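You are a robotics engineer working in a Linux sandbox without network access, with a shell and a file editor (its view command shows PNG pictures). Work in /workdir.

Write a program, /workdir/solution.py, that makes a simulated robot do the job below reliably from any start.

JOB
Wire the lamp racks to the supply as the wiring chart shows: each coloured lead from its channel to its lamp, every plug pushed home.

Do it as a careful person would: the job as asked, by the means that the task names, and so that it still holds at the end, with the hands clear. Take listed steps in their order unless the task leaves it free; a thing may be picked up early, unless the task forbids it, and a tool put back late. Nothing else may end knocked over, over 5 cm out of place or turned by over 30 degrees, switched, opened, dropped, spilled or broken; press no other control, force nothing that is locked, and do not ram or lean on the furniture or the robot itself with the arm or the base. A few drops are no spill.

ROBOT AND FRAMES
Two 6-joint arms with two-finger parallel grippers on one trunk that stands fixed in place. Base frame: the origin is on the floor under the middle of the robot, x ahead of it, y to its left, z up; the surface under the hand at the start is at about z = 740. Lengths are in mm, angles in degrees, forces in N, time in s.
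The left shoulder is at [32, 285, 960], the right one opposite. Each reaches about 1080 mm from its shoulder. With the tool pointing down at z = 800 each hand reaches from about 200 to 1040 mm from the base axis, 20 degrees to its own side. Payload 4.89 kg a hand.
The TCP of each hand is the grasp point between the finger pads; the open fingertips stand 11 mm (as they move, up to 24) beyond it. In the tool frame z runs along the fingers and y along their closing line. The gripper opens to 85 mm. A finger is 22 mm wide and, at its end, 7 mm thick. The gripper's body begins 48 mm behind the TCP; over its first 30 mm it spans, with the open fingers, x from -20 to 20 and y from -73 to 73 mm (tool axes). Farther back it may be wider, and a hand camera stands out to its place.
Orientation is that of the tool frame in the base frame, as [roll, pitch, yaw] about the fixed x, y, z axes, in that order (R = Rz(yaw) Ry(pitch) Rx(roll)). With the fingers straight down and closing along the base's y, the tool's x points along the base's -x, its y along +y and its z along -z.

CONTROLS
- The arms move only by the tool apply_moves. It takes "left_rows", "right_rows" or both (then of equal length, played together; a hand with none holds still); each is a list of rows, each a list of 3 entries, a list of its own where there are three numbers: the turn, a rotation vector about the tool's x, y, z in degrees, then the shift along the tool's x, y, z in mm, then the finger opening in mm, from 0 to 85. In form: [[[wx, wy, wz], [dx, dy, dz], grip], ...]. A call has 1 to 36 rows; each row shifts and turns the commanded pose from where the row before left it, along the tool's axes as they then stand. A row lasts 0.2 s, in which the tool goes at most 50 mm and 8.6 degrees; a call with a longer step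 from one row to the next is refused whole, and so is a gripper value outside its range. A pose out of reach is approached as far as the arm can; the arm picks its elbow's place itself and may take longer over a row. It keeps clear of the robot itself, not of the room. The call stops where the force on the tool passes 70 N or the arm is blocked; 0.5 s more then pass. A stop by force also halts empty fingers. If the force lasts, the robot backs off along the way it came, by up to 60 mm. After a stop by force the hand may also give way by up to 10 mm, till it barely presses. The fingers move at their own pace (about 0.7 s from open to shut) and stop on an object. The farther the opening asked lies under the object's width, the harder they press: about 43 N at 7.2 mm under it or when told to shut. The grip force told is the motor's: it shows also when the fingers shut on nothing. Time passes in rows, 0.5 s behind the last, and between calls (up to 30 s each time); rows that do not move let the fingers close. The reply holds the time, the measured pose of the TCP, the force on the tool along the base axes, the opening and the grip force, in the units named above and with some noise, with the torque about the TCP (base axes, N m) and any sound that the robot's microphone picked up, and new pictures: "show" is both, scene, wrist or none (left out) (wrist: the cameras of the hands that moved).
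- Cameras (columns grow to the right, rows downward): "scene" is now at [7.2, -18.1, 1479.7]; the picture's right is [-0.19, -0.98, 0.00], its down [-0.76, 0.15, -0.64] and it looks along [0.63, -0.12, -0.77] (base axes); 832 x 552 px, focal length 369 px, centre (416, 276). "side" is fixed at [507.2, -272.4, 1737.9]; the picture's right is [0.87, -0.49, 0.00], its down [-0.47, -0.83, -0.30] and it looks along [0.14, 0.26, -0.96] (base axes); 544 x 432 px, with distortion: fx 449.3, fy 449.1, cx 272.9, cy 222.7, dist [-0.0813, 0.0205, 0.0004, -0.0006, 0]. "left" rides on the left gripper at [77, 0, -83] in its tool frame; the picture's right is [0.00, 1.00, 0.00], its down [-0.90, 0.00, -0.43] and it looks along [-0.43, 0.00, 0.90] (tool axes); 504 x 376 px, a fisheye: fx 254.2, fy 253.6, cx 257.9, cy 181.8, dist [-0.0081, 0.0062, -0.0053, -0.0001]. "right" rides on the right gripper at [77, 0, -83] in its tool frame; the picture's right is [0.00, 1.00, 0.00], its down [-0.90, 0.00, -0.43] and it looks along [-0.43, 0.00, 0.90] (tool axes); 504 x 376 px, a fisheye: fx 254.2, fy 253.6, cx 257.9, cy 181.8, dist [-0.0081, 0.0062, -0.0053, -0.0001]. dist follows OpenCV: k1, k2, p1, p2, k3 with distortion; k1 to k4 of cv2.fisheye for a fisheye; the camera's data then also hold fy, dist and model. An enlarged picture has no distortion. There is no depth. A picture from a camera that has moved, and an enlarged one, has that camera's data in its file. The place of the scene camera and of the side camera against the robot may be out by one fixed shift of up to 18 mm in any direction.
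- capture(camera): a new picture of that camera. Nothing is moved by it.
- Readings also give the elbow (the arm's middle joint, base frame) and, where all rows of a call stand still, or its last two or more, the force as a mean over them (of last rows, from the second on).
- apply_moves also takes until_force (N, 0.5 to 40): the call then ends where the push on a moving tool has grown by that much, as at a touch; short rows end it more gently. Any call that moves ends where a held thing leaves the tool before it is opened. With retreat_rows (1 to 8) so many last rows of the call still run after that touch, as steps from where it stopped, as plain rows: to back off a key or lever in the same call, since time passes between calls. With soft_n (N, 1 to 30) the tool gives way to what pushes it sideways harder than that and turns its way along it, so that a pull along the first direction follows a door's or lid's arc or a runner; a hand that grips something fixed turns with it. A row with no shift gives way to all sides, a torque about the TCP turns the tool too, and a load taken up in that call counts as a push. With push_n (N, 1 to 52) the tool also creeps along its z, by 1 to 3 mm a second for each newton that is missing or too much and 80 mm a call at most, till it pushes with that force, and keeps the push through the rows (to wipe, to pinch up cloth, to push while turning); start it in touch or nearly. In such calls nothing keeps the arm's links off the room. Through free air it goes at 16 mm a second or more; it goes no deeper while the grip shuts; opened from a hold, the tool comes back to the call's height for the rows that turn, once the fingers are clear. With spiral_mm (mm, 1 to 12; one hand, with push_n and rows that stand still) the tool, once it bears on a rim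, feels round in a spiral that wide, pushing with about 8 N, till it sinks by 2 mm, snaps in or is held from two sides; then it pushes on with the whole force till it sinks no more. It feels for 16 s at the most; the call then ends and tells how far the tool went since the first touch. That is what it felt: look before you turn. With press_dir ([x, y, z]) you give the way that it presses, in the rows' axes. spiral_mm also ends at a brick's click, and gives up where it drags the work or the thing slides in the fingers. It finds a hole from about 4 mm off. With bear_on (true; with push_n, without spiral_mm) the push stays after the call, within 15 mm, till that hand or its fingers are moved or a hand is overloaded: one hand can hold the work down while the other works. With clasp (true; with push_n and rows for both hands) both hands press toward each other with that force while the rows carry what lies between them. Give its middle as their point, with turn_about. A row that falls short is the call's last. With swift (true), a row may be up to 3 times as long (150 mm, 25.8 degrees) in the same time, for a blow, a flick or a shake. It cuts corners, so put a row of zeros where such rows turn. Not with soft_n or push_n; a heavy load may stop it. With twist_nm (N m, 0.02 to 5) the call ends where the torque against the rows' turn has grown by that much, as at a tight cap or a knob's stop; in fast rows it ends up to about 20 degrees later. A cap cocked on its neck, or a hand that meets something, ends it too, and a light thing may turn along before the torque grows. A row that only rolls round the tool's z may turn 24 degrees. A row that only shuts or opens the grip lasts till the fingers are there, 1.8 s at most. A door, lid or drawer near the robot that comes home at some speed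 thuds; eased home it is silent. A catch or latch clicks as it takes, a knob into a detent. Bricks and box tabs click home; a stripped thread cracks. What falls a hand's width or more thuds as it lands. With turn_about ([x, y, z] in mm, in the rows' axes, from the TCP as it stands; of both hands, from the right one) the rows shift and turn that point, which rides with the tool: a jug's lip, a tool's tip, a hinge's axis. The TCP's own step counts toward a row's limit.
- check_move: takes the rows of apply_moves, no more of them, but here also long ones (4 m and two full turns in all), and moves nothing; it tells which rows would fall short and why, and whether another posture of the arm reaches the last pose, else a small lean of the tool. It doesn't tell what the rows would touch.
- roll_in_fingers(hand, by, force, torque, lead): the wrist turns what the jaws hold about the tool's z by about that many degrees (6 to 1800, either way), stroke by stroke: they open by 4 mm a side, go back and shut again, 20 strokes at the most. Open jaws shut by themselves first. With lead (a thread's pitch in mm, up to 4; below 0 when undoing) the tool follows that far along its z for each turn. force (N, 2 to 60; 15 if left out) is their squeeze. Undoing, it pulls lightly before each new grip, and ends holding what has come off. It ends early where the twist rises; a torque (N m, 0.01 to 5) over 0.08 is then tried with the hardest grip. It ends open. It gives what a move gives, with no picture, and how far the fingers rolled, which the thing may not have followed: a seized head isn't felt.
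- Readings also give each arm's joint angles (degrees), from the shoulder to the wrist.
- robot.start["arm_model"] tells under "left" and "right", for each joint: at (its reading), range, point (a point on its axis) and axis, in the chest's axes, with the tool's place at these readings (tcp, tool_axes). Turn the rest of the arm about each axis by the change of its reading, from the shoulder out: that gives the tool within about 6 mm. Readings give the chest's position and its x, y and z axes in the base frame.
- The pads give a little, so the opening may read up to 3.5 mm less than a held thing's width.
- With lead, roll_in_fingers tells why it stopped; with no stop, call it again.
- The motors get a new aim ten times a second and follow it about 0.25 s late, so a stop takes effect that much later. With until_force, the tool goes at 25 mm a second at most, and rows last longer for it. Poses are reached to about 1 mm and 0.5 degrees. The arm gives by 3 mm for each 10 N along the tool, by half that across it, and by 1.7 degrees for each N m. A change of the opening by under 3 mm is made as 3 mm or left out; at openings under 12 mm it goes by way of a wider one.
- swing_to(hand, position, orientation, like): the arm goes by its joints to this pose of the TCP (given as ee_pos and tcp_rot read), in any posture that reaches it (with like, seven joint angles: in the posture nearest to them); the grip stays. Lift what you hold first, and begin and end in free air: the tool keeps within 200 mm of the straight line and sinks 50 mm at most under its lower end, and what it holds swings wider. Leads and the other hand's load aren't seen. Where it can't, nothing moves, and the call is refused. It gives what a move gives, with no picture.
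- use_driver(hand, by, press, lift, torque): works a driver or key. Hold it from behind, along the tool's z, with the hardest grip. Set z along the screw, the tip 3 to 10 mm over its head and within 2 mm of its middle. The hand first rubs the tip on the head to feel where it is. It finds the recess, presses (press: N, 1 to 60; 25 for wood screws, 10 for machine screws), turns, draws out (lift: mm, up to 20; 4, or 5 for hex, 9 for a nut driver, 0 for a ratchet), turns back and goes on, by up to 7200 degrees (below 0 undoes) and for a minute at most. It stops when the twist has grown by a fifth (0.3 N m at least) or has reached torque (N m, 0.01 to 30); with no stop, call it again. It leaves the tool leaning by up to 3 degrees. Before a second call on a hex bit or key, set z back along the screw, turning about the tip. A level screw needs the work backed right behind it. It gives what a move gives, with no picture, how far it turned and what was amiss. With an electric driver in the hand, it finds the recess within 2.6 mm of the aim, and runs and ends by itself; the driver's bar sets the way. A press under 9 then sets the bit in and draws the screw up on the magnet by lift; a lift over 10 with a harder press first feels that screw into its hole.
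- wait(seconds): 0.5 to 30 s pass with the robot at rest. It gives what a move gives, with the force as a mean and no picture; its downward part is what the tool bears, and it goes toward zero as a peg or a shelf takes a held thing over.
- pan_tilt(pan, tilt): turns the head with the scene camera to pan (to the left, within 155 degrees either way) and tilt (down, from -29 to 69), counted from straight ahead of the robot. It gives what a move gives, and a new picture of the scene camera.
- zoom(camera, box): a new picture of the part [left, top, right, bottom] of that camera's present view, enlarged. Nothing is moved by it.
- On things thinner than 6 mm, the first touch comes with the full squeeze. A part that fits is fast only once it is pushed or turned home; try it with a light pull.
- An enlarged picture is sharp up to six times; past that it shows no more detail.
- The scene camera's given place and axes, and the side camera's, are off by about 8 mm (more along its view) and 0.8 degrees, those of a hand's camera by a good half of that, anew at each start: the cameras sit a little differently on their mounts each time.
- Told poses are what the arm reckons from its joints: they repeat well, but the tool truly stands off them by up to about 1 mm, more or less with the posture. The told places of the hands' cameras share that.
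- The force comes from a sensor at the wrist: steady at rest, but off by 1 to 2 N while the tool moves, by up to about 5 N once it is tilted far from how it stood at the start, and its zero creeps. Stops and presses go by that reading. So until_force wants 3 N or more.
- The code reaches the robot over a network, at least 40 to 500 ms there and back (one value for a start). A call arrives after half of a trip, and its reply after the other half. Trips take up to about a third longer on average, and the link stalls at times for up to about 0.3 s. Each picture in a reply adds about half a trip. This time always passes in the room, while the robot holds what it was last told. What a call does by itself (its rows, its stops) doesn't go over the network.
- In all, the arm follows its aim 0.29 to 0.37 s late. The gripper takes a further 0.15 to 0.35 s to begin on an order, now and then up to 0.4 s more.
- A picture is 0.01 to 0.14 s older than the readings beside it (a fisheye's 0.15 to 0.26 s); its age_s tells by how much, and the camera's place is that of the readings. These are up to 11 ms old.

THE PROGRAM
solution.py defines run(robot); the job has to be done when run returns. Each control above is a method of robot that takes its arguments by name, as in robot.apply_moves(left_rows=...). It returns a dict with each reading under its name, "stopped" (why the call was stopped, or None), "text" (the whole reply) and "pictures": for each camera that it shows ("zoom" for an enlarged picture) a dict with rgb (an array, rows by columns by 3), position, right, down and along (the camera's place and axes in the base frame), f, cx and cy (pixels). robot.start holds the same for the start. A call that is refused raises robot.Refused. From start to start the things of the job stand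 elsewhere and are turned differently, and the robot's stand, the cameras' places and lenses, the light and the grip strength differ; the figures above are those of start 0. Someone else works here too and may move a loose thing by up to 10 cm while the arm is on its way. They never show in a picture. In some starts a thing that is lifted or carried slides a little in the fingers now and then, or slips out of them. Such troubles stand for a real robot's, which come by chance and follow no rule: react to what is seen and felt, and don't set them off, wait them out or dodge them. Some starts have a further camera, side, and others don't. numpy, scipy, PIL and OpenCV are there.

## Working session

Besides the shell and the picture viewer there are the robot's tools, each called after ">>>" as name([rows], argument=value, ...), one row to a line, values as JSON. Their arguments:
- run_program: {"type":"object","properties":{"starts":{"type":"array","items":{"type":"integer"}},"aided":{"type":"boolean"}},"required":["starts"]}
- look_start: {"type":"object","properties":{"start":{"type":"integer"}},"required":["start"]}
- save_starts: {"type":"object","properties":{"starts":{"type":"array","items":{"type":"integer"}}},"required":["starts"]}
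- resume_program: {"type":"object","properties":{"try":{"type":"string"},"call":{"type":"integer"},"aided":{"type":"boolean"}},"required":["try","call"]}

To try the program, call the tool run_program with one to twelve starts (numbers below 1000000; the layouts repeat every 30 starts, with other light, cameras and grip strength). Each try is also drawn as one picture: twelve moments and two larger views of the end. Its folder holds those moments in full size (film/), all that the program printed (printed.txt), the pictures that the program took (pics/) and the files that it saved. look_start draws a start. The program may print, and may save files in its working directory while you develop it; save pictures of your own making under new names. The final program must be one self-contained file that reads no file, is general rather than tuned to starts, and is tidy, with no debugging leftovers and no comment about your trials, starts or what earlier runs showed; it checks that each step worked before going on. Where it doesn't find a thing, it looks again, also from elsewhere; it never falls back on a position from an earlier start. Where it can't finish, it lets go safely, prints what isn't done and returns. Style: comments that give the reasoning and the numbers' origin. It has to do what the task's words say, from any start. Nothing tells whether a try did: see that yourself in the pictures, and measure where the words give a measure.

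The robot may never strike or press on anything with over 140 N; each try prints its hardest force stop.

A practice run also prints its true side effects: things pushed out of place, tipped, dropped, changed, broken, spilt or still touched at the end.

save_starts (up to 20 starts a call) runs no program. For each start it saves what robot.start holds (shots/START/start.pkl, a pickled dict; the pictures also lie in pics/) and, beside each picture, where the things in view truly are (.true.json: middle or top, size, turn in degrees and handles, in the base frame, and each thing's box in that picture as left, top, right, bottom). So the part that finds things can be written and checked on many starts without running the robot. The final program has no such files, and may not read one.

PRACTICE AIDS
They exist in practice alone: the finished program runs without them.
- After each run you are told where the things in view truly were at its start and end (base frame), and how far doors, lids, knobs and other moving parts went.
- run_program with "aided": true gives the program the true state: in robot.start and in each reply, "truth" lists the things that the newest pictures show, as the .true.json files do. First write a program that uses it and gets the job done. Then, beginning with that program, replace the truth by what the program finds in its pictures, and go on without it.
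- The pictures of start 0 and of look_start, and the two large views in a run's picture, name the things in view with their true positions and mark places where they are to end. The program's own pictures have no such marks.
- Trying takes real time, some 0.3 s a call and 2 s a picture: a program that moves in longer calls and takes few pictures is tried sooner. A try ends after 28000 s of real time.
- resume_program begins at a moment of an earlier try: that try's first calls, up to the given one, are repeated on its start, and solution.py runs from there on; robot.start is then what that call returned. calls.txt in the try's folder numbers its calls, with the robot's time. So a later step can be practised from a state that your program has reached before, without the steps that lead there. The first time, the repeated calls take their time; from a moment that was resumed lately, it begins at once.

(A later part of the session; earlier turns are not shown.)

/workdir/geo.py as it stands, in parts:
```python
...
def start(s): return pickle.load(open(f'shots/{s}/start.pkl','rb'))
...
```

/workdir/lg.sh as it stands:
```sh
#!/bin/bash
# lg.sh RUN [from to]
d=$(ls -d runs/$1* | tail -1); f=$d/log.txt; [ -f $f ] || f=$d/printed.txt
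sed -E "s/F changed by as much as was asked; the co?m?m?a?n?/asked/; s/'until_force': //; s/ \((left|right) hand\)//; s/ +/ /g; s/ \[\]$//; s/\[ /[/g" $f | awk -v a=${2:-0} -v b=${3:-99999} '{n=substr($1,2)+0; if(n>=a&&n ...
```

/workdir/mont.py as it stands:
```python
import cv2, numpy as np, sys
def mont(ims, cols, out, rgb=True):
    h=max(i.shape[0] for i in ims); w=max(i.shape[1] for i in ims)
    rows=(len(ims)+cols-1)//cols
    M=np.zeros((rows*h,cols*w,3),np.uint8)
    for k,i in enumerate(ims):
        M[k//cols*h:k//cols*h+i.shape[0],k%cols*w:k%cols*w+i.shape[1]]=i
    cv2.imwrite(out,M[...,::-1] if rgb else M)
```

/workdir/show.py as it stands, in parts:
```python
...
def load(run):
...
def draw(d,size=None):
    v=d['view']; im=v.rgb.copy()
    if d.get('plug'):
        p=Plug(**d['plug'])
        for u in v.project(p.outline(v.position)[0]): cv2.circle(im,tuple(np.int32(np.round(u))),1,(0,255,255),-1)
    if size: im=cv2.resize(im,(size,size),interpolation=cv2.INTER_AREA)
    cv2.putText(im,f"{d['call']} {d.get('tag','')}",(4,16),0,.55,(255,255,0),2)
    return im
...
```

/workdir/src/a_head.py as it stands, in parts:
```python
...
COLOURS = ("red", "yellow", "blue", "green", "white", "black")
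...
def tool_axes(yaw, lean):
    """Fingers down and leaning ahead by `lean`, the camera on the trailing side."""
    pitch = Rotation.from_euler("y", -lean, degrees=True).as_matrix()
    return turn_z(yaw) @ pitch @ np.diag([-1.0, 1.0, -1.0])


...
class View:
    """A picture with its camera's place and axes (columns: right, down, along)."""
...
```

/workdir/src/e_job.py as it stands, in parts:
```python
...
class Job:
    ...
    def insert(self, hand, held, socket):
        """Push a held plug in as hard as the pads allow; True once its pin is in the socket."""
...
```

View /workdir/runs/018_start4/film.png

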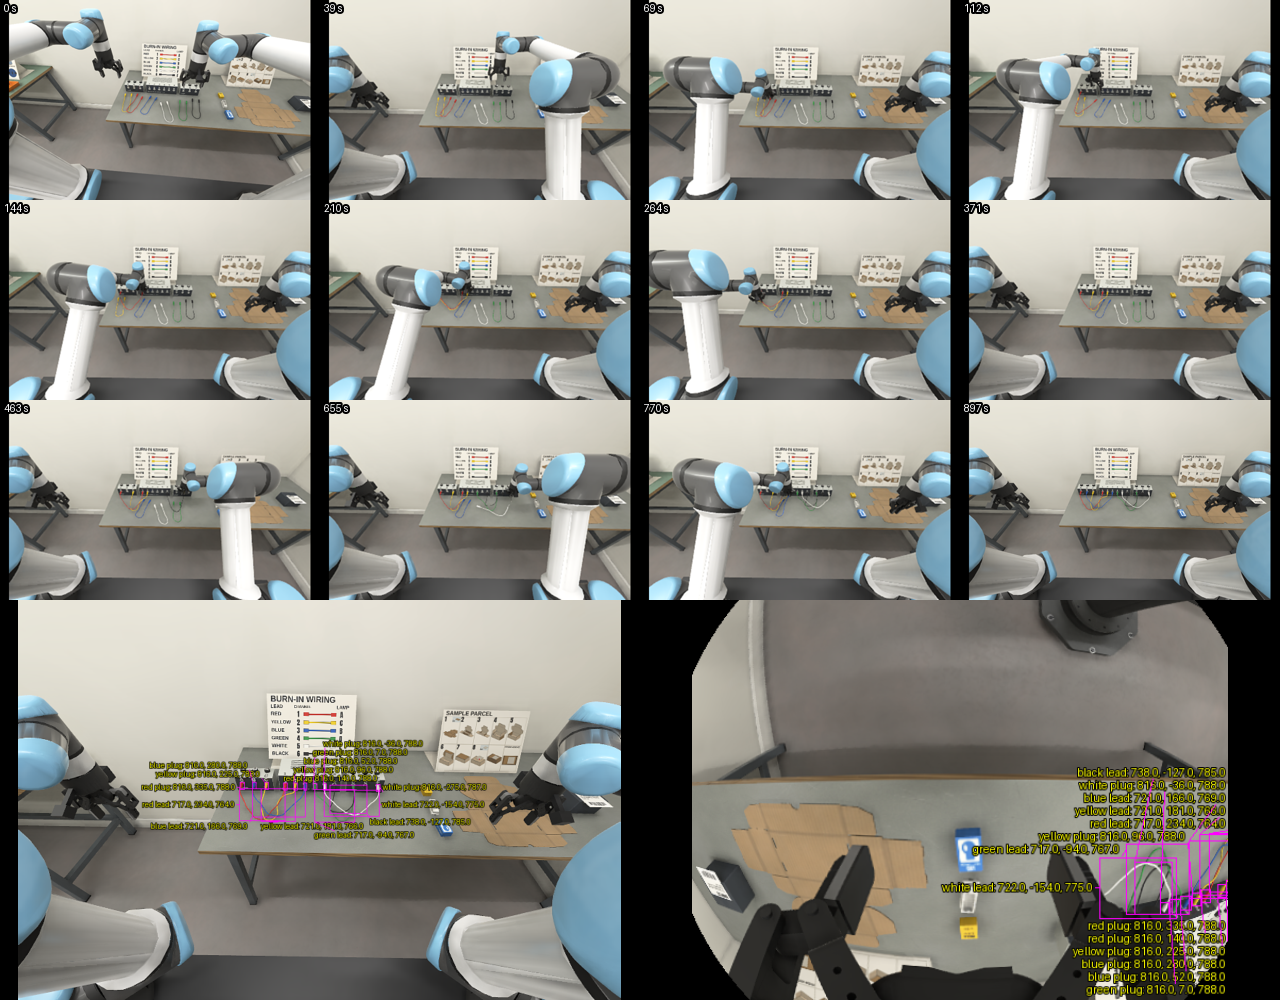

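```bash
cd /workdir && W=170 ./lg.sh 018_start1 190 240 | grep -v option; W=170 ./lg.sh 018_start1 336 372 | grep -v option;  W=170 ./lg.sh 018_start4 97 132 | grep -v option; python3 show.py 018_start1 close,down,before 190 372
```

```text
[191|491s] move r [-67.2 -24.8 237.9] aim [-70. -22.7 240. ] F [-0.9 0.7 -0.6] op 19.7 ASTRAY {5}
[193|493s] ===== green D
[195|496s] close [-22.8 -223.2 6.5] 2.01 [1.0, 0.68]
[195|496s] grips [] tows [8, 10, 11] tries 0
[195|496s] tow [-66.8 -223.3 3. ] -5.99 0 15.0 0.0 by [-52. 30. 0.] -0.0
[199|506s] touch 0.03 lean 0 run_in 0.0 cost 8.0
[202|513s] towed 2.9
[208|530s] ===== green D
[210|533s] close [-23.1 -232.8 6.5] -23.77 [1.0, 0.68]
[210|533s] grips [] tows [7, 10, 11] tries 1
[210|533s] tow [-45.1 -223.1 3. ] -23.77 22 15.0 0.0 by [-52. 30. 0.] 0.0
[214|543s] touch -0.28 lean 22 run_in 0.0 cost 6.6
[217|550s] towed 3.1
[223|568s] ===== green D
[225|571s] close [-40.6 -232.6 6.5] -26.95 [1.0, 0.68]
[225|571s] grips [(16, 22, -15), (20, 22, -25), (24, 22, -35), (28, 22, -45)] tows [7, 8, 10] tries 1
[225|571s] tow [-62. -221.7 3. ] 0.0 0 26.19 0.0 by [-52. 30. 0.] 0.0
[229|581s] touch -0.27 lean 0 run_in 0.0 cost 10.09
[232|589s] towed 6.0
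[339|868s] ===== green D
[341|871s] close [-35.8 -228.6 6.5] -23.81 [1.0, 0.68]
[341|871s] grips [] tows [7, 8, 10] tries 3
[341|871s] tow [-76.1 -210.9 3. ] -23.81 0 15.0 0.0 by [-30. 0. 0.] 0.0
[345|881s] touch -0.07 lean 0 run_in 0.0 cost 8.0
[348|887s] towed 2.4
[354|904s] ===== green D
[356|906s] close [-50.7 -241.2 6.5] -30.47 [1.0, 0.68]
[356|906s] grips [(33, 22, -25), (34, 22, -35), (38, 22, -45), (58, 22, -15)] tows [4, 7, 8] tries 2
[360|917s] touch -0.48 lean 22 run_in -35 cost 33.6
[363|921s] down [-51.1 -241.3 8.2] -31.19 1.41 0.59
[363|921s] down again [-47.3 -245.3 6.4] -29.92 -0.26 0.87
[365|925s] grip 12.7 38.8
[370|936s] before [-3.6 0. 22.3] moved [2.2 0.5 0.7] -0.81 -1.14 0.82 hole [0. 0.2 0. ] 0.75
[372|944s] move r [-25.7 -195. 67.7] aim [-18.1 -195.4 66.5] F [-25.7 -0.9 2.8] op 12.7 ASTRAY {27.159999999999997} ['heard: snap']
[372|944s] pushed 27.16 [15.6 0.4 1.3] [-25.7 -0.9 2.8] True
[100|240s] ===== yellow C
[102|244s] close [-44.1 327.3 6.4] 48.42 [1.0, 0.68]
[102|244s] grips [] tows [53, 53, 54] tries 0
[102|244s] tow [-72.5 293.7 3. ] 22.42 0 27.7 119.0 by [-45. 0. 0.] -0.0
[106|254s] touch 0.07 lean 0 run_in 0.0 cost 52.7
[109|261s] towed 2.9
[115|278s] ===== yellow C
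[117|282s] close [-69.4 326.1 6.5] 49.89 [1.0, 0.68]
[117|282s] grips [] tows [48, 52, 55] tries 0
[117|282s] tow [-84.9 307.7 3. ] 49.89 0 15.0 0.0 by [-39. -22.5 0. ] -0.0
[121|292s] touch 0.67 lean 0 run_in 0.0 cost 48.0
[124|299s] towed 12.7
[130|316s] ===== yellow C
[132|320s] close [-98.6 318.6 6.4] 54.76 [1.0, 0.68]
[132|320s] grips [(0, 12, 0), (6, 12, -15), (6, 12, 15), (10, 12, -25)] tows [0, 4, 4] tries 0
runs/018_start1 20
```

View /workdir/v/a.png

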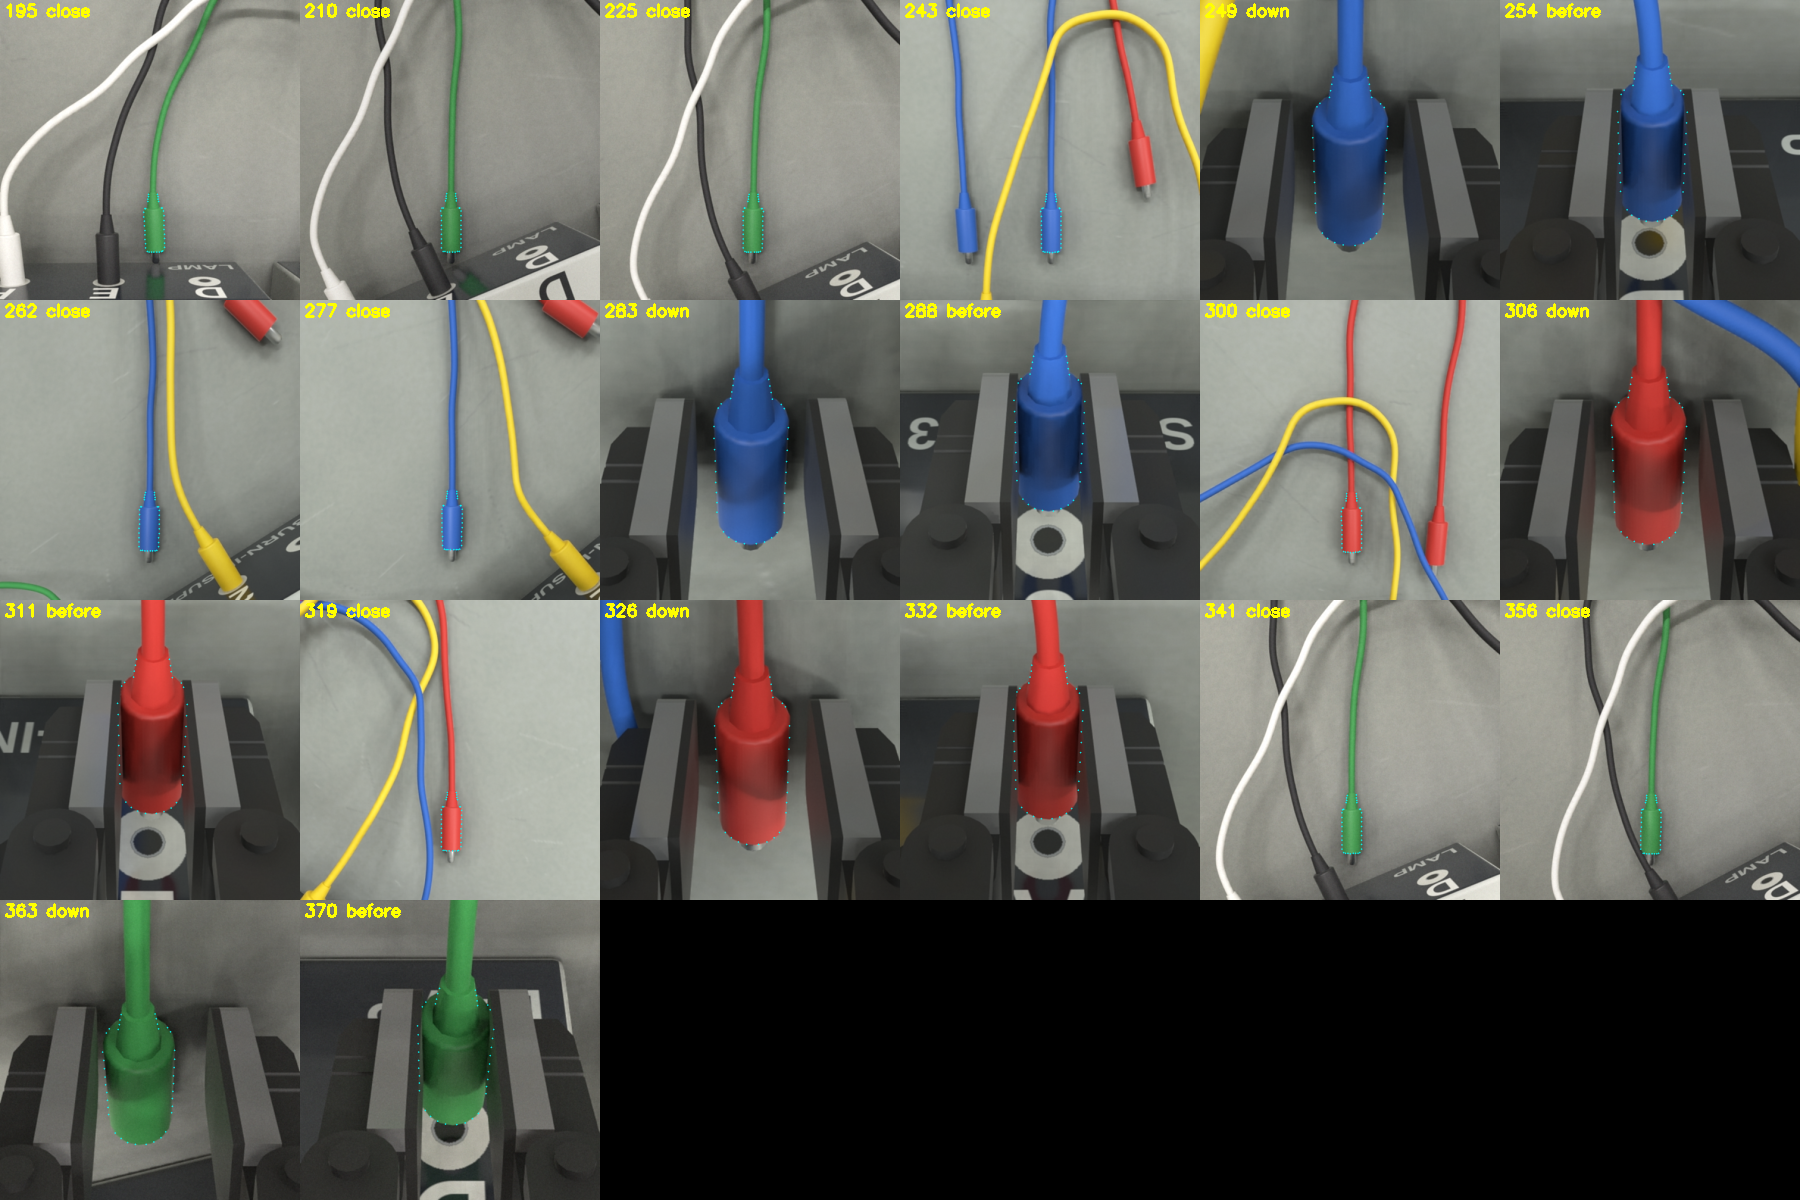

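```bash
cd /workdir && for s in 1 2 4; do ./lg.sh 018_start$s | grep check | awk '{printf "%s:%s/%s/%s ",$3,$4,$5,$6}'; echo; done; python3 - <<'E'
import subprocess,sys
sys.argv=['x']
exec(open('show.py').read().split("if __name__")[0])
ims=[]
for s in (1,2,4):
    ims+=[draw(d,440) for d in load(f'runs/018_start{s}') if d.get('tag')=='check'][-4:]
mont(ims,4,'v/a.png')
E
```

```text
A:0.03/-1/2 B:-0.05/0/2 C:-0.01/1/1 1:-0.2/0/2 2:0.04/0/2 3:-0.28/0/2 4:0.02/0/2 5:0.38/0/1 6:0.0/1/2 D:-0.64/-1/2 E:-0.56/2/0 F:-0.56/0/0 
A:-0.93/0/2 B:-0.95/0/2 C:-0.7/0/1 1:-0.37/0/2 2:-0.03/0/1 3:-0.12/0/1 4:-0.28/0/2 5:-1.31/0/1 6:-0.22/0/1 D:-0.2/-1/2 E:-0.11/0/1 F:0.48/-3/1 
A:0.01/0/3 B:-0.1/0/3 C:-0.07/0/2 1:-0.39/-1/3 2:-0.2/0/3 3:-0.39/0/3 4:0.25/1/2 5:-0.72/0/1 6:0.25/0/1 D:-0.5/-1/2 E:-0.29/-1/0 F:-0.06/-1/2 
```

View /workdir/v/a.png

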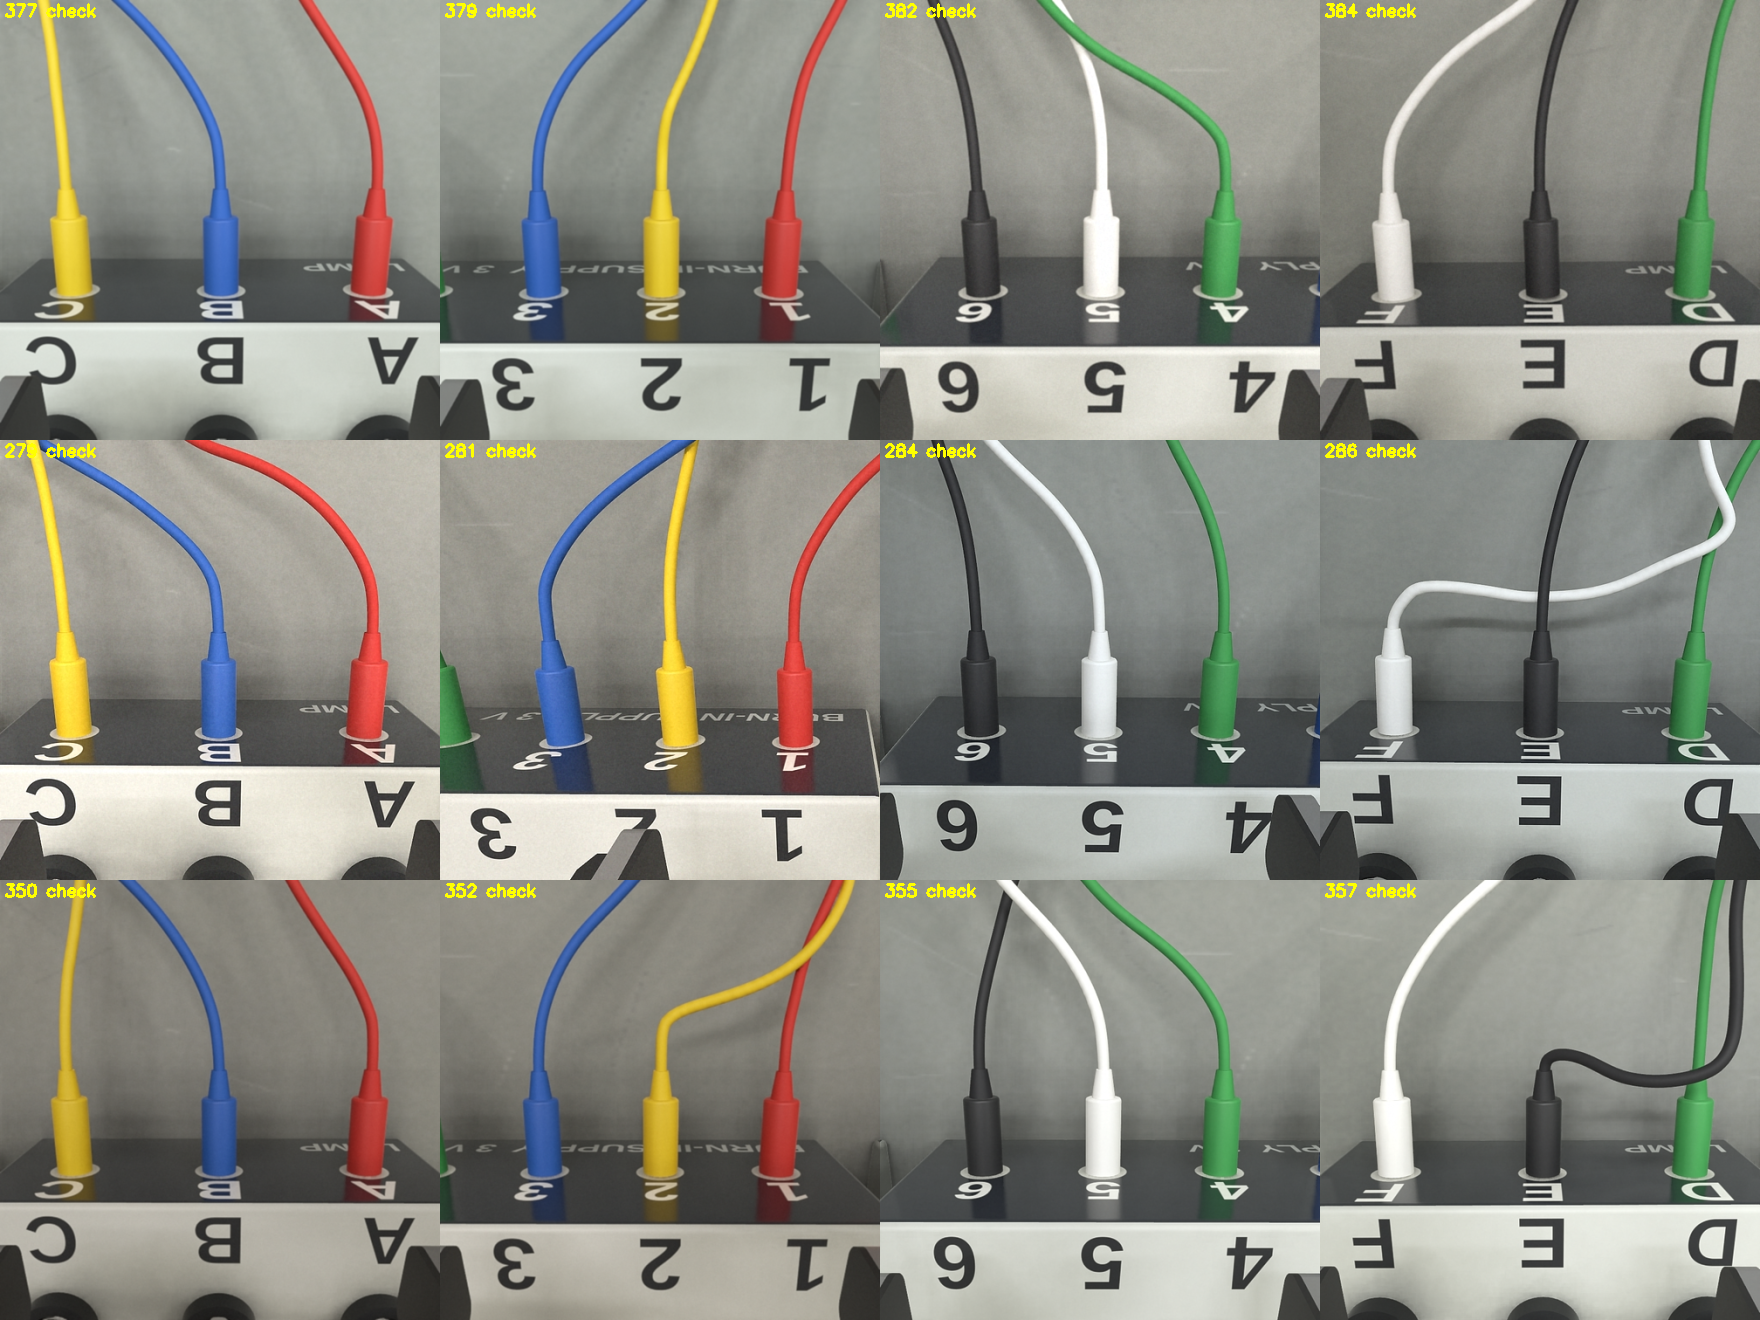

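```bash
cd /workdir && W=260 ./lg.sh 018_start2 276 286; for s in 1 2 4; do grep -h "move" runs/018_start$s/log.txt | grep -v "asked\|snap" | grep -v "until_force': 5" | cut -c1-230; done | head -20
```

```text
[279|691s] check A -0.93 0 2 1.0 hole 0.55
[279|691s] check B -0.95 0 2 1.0 hole 0.48
[279|691s] check C -0.7 0 1 1.0 hole 0.15
[280|695s] move l [0.7 129.8 140.2] aim [1.3 68.8 140. ] F [0.3 0.9 -0.8] op 84.8 ASTRAY {}
[281|695s] check 1 -0.37 0 2 1.0 hole 0.46
[281|695s] check 2 -0.03 0 1 1.0 hole 0.14
[281|695s] check 3 -0.12 0 1 1.0 hole 0.51
[283|704s] move r [-6.4 -72.1 141.6] aim [1.7 -65.9 140. ] F [-1.6 -0. 0.7] op 85.3 ASTRAY {}
[284|704s] check 4 -0.28 0 2 1.0 hole 0.51
[284|704s] check 5 -1.31 0 1 0.89 hole 0.0
[284|704s] check 6 -0.22 0 1 1.0 hole 0.45
[286|708s] check D -0.2 -1 2 1.0 hole 0.53
[286|708s] check E -0.11 0 1 1.0 hole 0.48
[286|708s] check F 0.48 -3 1 1.0 hole -0.03
[42|84s] before [-4.   0.  19.9] moved [ 0.3  0.6 -0.2] -0.24 0.78 0.68 hole [ 0.   0.3 -0.6] 0.94
[61|134s] before [-4.1  0.  20. ] moved [-0.3  0.7 -0.1] -0.22 0.52 0.61 hole [0.  0.3 0.1] 0.94
[103|251s] before [-4.4  0.  20.1] moved [-0.3  0.6  0.1] -0.61 1.08 0.76 hole [0.  0.  0.6] 0.94
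[122|298s] before [-4.1  0.  19.8] moved [-0.1  0.6  0.1] -0.14 -0.19 0.71 hole [ 0.   0.  -0.6] 0.94
[127|320s]    move r [-399.8 -600.9  273.2] aim [-397.3 -602.7  280.1] F [-0.5  0.4 -0.6] op 19.7 ASTRAY {}  []
[146|365s] before [-3.5  0.  21.1] moved [-0.2 -0.   0.1] -0.01 -0.03 0.76 hole [ 0.   0.  -0.6] 0.93
[165|413s] before [-4.7  0.  20.8] moved [-0.2 -0.1 -0. ] -0.13 -0.05 0.79 hole [ 0.  -0.2 -0.5] 0.94
[187|472s] before [-4.5  0.  20.2] moved [-0.   0.6 -0. ] -0.25 -0.29 0.74 hole [ 0.   0.1 -0.8] 0.94
[254|644s] before [-4.   0.  21.9] moved [0.1 0.  0. ] 0.03 -0.22 0.74 hole [ 0.  -0.2 -0.6] 0.93
[288|728s] before [-4.4  0.  21.1] moved [ 0.1 -0.  -0. ] -0.19 -0.51 0.79 hole [ 0.  -0.1 -0.8] 0.94
[311|789s] before [-3.7  0.  20.7] moved [-0.2 -0.  -0. ] 0.03 -0.44 0.74 hole [ 0.  -0.2 -0.6] 0.93
[332|843s] before [-3.8  0.  21.4] moved [ 0.2 -0.   0. ] -0.39 -0.41 0.71 hole [ 0.  -0.3 -0.9] 0.93
[370|936s] before [-3.6  0.  22.3] moved [2.2 0.5 0.7] -0.81 -1.14 0.82 hole [0.  0.2 0. ] 0.75
[381|974s]    move r [ -3.9 -70.1 141.3] aim [  2.2 -64.  140. ] F [ 0.5 -0.2 -1.4] op 85.2 ASTRAY {}  []
[42|79s] before [-3.8  0.  21.6] moved [-0.1  0.4  0.1] -0.4 0.27 0.74 hole [ 0.   0.3 -0.5] 0.93
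[61|126s] before [-3.7  0.  21.6] moved [0.1 0.4 0.2] -0.57 -0.17 0.71 hole [ 0.   0.3 -0.5] 0.93
[66|146s]    move r [-451.8 -500.1  275.6] aim [-450.2 -499.9  280. ] F [0.1 0.  0.6] op 19.7 ASTRAY {}  []
[85|196s] before [-4.2  0.  21.1] moved [ 0.1 -0.5 -0. ] 0.32 -0.09 0.74 hole [ 0.   0.5 -0.8] 0.93
[104|244s] before [-4.3  0.  21.3] moved [-0.2 -0.5  0.1] -0.2 0.3 0.71 hole [ 0.   0.3 -0.1] 0.93
[127|301s] before [-3.5  0.  21. ] moved [-0.1  0.4  0.1] -0.36 -0.33 0.74 hole [ 0.   0.4 -0.5] 0.93
```

```bash
cd /workdir && cat > reach.py <<'E'
import pickle,json,numpy as np,cv2
exec(''.join(l for n in('a_head','b_station') for l in open(f'src/{n}.py') if not l.rstrip().endswith('# dev')))
S=pickle.load(open('shots/0/start.pkl','rb'))
def fk(m,q):
    R=np.eye(3);t=np.zeros(3)
    for a,p,d in zip(m['axis'],m['point'],np.array(q)-m['at']):
        if not np.any(a): continue
        r=Rotation.from_rotvec(np.array(a)*np.radians(d)).as_matrix(); p=np.array(p)
        t=t+R@(p-r@p); R=R@r
    return R@m['tcp']+t+[0,0,960],R@np.array(m['tool_axes']).T
def ik(h,pos,ax):
    m=S['arm_model'][h]; lo,hi=np.array(m['range']).T; hi=hi+1e-6; lo=lo-1e-6
    def f(q):
        p,a=fk(m,q); return np.r_[p-pos,300*Rotation.from_matrix(a.T@ax).as_rotvec()]
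    r=least_squares(f,m['at'],bounds=(lo,hi),max_nfev=60); return np.linalg.norm(r.fun),r.x
if __name__=='__main__':
    for y in (130,110,90,49): print(y,ik('left',[881,y,880],tool_axes(0,-8)))
    for lean,z in((12,808),(12,765),(22,765),(0,764),(-8,880)):
        print('lean',lean,'z',z,[(y,max(x for x in range(600,1050,10) if ik('left',[x,y,z],tool_axes(0,lean))[1][3]>20)) for y in (100,0,-100)])
    for s in range(30):
        D=pickle.load(open(f'shots/{s}/start.pkl','rb')); v=View(D['pictures']['scene'])
        big=cv2.resize(v.rgb,None,fx=3,fy=3,interpolation=cv2.INTER_CUBIC)
        T=json.load(open(f'shots/{s}/pics/000_scene.true.json'))['things']
        P={c:[t['centre'][:2] for t in T if t['name']==c+' plug'] for c in COLOURS}
        print(s,'chest',np.round(D['chest position']),'blue',P['blue'],'white',P['white'],'yel',P['yellow'][:1])
E
timeout 550 python3 reach.py; grep -h "adjust left" runs/0*/log.txt runs/01[01]*/printed.txt | awk 'NR%4==0' | cut -c1-140
```

```text
130 (np.float64(56.98932616917913), array([  9.25842467,  53.215954  ,   0.        ,  51.45874195,
       104.25355967,  87.34476818,   9.54559163]))
110 (np.float64(58.882643112661974), array([ 10.50942849,  53.95730411,   0.        ,  50.15178987,
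       103.9384004 ,  87.14670661,  10.80785088]))
90 (np.float64(61.572157261249835), array([ 12.27695968,  54.69674045,   0.        ,  48.90218317,
       103.68320516,  86.86617473,  11.99432063]))
49 (np.float64(68.22513383441084), array([ 14.7372599 ,  56.06494175,   0.        ,  46.63402314,
       103.65805959,  86.40018133,  14.49073576]))
lean 12 z 808 [(100, 1040), (0, 1040), (-100, 1040)]
lean 12 z 765 [(100, 1040), (0, 1040), (-100, 1040)]
lean 22 z 765 [(100, 1040), (0, 1040), (-100, 1040)]
lean 0 z 764 [(100, 1040), (0, 1040), (-100, 1040)]
lean -8 z 880 [(100, 1040), (0, 1040), (-100, 1040)]
0 chest [ -0.   0. 960.] blue [[733.0, 7.0], [707.0, -44.0]] white [[632.0, -71.0], [648.0, -124.0]] yel [[620.0, 251.0]]
1 chest [  0.  -0. 960.] blue [[759.0, 181.0], [763.0, 125.0]] white [[778.0, 60.0], [774.0, 4.0]] yel [[777.0, 333.0]]
2 chest [  0.   0. 960.] blue [[752.0, 59.0], [731.0, 7.0]] white [[834.0, -134.0], [823.0, -189.0]] yel [[799.0, 301.0]]
3 chest [ -0.   0. 960.] blue [[739.0, 26.0], [715.0, -25.0]] white [[640.0, -77.0], [651.0, -132.0]] yel [[604.0, 247.0]]
4 chest [  0.   0. 960.] blue [[765.0, 127.0], [750.0, 74.0]] white [[694.0, 25.0], [710.0, -29.0]] yel [[773.0, 355.0]]
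5 chest [ -0.  -0. 960.] blue [[743.0, 58.0], [733.0, 3.0]] white [[783.0, -180.0], [782.0, -236.0]] yel [[757.0, 301.0]]
6 chest [  0.  -0. 960.] blue [[772.0, 9.0], [805.0, -36.0]] white [[778.0, -154.0], [805.0, -203.0]] yel [[798.0, 247.0]]
7 chest [ -0.  -0. 960.] blue [[778.0, -49.0], [757.0, -101.0]] white [[785.0, -150.0], [775.0, -205.0]] yel [[675.0, 158.0]]
8 chest [ -0.  -0. 960.] blue [[815.0, 44.0], [832.0, -9.0]] white [[805.0, -124.0], [803.0, -180.0]] yel [[808.0, 226.0]]
9 chest [  0.  -0. 960.] blue [[688.0, 43.0], [700.0, -12.0]] white [[653.0, -115.0], [683.0, -163.0]] yel [[563.0, 315.0]]
10 chest [  0.   0. 960.] blue [[757.0, 161.0], [756.0, 104.0]] white [[722.0, 23.0], [708.0, -31.0]] yel [[737.0, 433.0]]
11 chest [  0.   0. 960.] blue [[681.0, 110.0], [698.0, 57.0]] white [[751.0, -59.0], [776.0, -110.0]] yel [[691.0, 328.0]]
12 chest [  0.   0. 960.] blue [[778.0, 165.0], [776.0, 109.0]] white [[699.0, -36.0], [681.0, -88.0]] yel [[655.0, 263.0]]
13 chest [  0.   0. 960.] blue [[787.0, 26.0], [764.0, -9.0]] white [[840.0, -87.0], [824.0, -141.0]] yel [[741.0, 285.0]]
14 chest [  0.   0. 960.] blue [[706.0, 118.0], [716.0, 63.0]] white [[748.0, 9.0], [756.0, -47.0]] yel [[769.0, 367.0]]
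15 chest [  0.   0. 960.] blue [[587.0, -44.0], [598.0, -102.0]] white [[519.0, -119.0], [489.0, -154.0]] yel [[514.0, 256.0]]
16 chest [  0.   0. 960.] blue [[781.0, 157.0], [781.0, 101.0]] white [[758.0, 14.0], [777.0, -39.0]] yel [[806.0, 405.0]]
17 chest [ -0.   0. 960.] blue [[838.0, 78.0], [813.0, 28.0]] white [[771.0, -73.0], [785.0, -127.0]] yel [[756.0, 292.0]]
18 chest [  0.   0. 960.] blue [[743.0, 45.0], [768.0, -5.0]] white [[845.0, -72.0], [841.0, -128.0]] yel [[794.0, 177.0]]
19 chest [  0.   0. 960.] blue [[818.0, 128.0], [817.0, 72.0]] white [[845.0, -63.0], [829.0, -117.0]] yel [[651.0, 169.0]]
20 chest [ -0.  -0. 960.] blue [[650.0, 101.0], [667.0, 48.0]] white [[650.0, -9.0], [677.0, -60.0]] yel [[684.0, 352.0]]
21 chest [  0.   0. 960.] blue [[695.0, -12.0], [697.0, -68.0]] white [[717.0, -104.0], [715.0, -160.0]] yel [[735.0, 147.0]]
22 chest [  0.   0. 960.] blue [[702.0, 56.0], [711.0, -1.0]] white [[771.0, -48.0], [789.0, -101.0]] yel [[768.0, 327.0]]
23 chest [  0.   0. 960.] blue [[701.0, 30.0], [685.0, -24.0]] white [[760.0, -14.0], [776.0, -68.0]] yel [[760.0, 286.0]]
24 chest [  0.   0. 960.] blue [[757.0, 74.0], [754.0, 18.0]] white [[702.0, -51.0], [706.0, -107.0]] yel [[759.0, 307.0]]
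25 chest [  0.  -0. 960.] blue [[710.0, 77.0], [735.0, 25.0]] white [[702.0, -59.0], [720.0, -101.0]] yel [[649.0, 273.0]]
26 chest [  0.   0. 960.] blue [[825.0, 156.0], [816.0, 104.0]] white [[830.0, -25.0], [842.0, -80.0]] yel [[732.0, 283.0]]
27 chest [ -0.   0. 960.] blue [[678.0, 43.0], [677.0, -22.0]] white [[751.0, 12.0], [755.0, -44.0]] yel [[779.0, 258.0]]
28 chest [ -0.  -0. 960.] blue [[829.0, 105.0], [810.0, 53.0]] white [[809.0, -4.0], [800.0, -49.0]] yel [[714.0, 330.0]]
29 chest [ -0.  -0. 960.] blue [[830.0, -3.0], [801.0, -51.0]] white [[832.0, -156.0], [854.0, -207.0]] yel [[734.0, 242.0]]
[14|20s] adjust left [5, 3, 4, 5] [  2.4  -1.2  -5.2   0.2   0.3   0.1 830.6  80.1 740.1  -0. ] 0.06
[14|20s] adjust left [3, 3, 4, 5] [  1.3  -1.8   1.8   0.4  -0.5  -0.1 881.2 -20.8 740.1   0.3] 0.05
[14|22s] adjust left [4, 3, 4, 3] [ -2.1   0.4   1.8   0.1  -0.6  -0.1 830.3  29.9 740.1  -0.1] 0.09
[14|21s] adjust left [5, 3, 4, 4] [ -0.8  -0.4  -5.9  -0.    0.4   0.1 780.1 -70.9 740.2  -0.2] 0.12
[14|21s] adjust left [5, 3, 4, 3] [ -0.8  -0.5  -5.8  -0.1   0.4   0.2 779.8 -70.8 740.   -0.4] 0.11
[16|21s] adjust left [4, 3, 4, 6] [  0.1  -5.   -0.2  -0.1   0.3  -0.4 631.  -70.4 740.    0.1] 0.1
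[14|21s] adjust left [4, 3, 4, 3] [ -2.2   0.7   1.4   0.2  -0.6  -0.1 831.   30.  740.2   0. ] 0.08
```

```bash
cd /workdir && python3 - <<'E'
exec(open('reach.py').read().split("if __name__")[0])
def ik(h,pos,ax):
    m=S['arm_model'][h]
    def f(q):
        p,a=fk(m,np.insert(q,2,0)); return np.r_[p-pos,300*Rotation.from_matrix(a.T@ax).as_rotvec()]
    r=least_squares(f,np.delete(m['at'],2),method='lm'); return round(np.linalg.norm(r.fun),1),r.x.round(0)
for y in (230,130,110,90,49): print(y,ik('left',[881,y,880],tool_axes(0,-8)))
print(ik('right',[875,-92,880],tool_axes(0,-8)),ik('right',[826,10,880],tool_axes(0,-8)))
for lean,z in((12,808),(5,802),(12,765),(22,765),(0,764),(-8,880),(0,880),(12,880),(12,980)):
    print('lean',lean,'z',z,[(y,max(x for x in range(700,1050,10) if ik('left',[x,y,z],tool_axes(0,lean))[0]<.5)) for y in (200,100,0,-100)])
E
```

```text
230 (np.float64(0.0), array([ 4., 62., 32., 86., 89.,  4.]))
130 (np.float64(0.0), array([10., 72., 12., 76., 89., 10.]))
110 (np.float64(1.3), array([11., 78.,  0., 70., 88., 11.]))
90 (np.float64(6.5), array([13., 78.,  0., 71., 88., 13.]))
49 (np.float64(17.9), array([15., 78.,  0., 73., 88., 15.]))
(np.float64(1.8), array([13., 78., -0., 70., 88., 13.])) (np.float64(0.2), array([20., 78., -0., 70., 87., 20.]))
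lean 12 z 808 [(200, 1000), (100, 970), (0, 930), (-100, 870)]
lean 5 z 802 [(200, 970), (100, 940), (0, 900), (-100, 840)]
lean 12 z 765 [(200, 1000), (100, 970), (0, 930), (-100, 870)]
lean 22 z 765 [(200, 1040), (100, 1010), (0, 970), (-100, 910)]
lean 0 z 764 [(200, 950), (100, 920), (0, 880), (-100, 820)]
lean -8 z 880 [(200, 900), (100, 870), (0, 830), (-100, 770)]
lean 0 z 880 [(200, 940), (100, 910), (0, 860), (-100, 800)]
lean 12 z 880 [(200, 990), (100, 960), (0, 920), (-100, 860)]
lean 12 z 980 [(200, 970), (100, 940), (0, 890), (-100, 830)]
```

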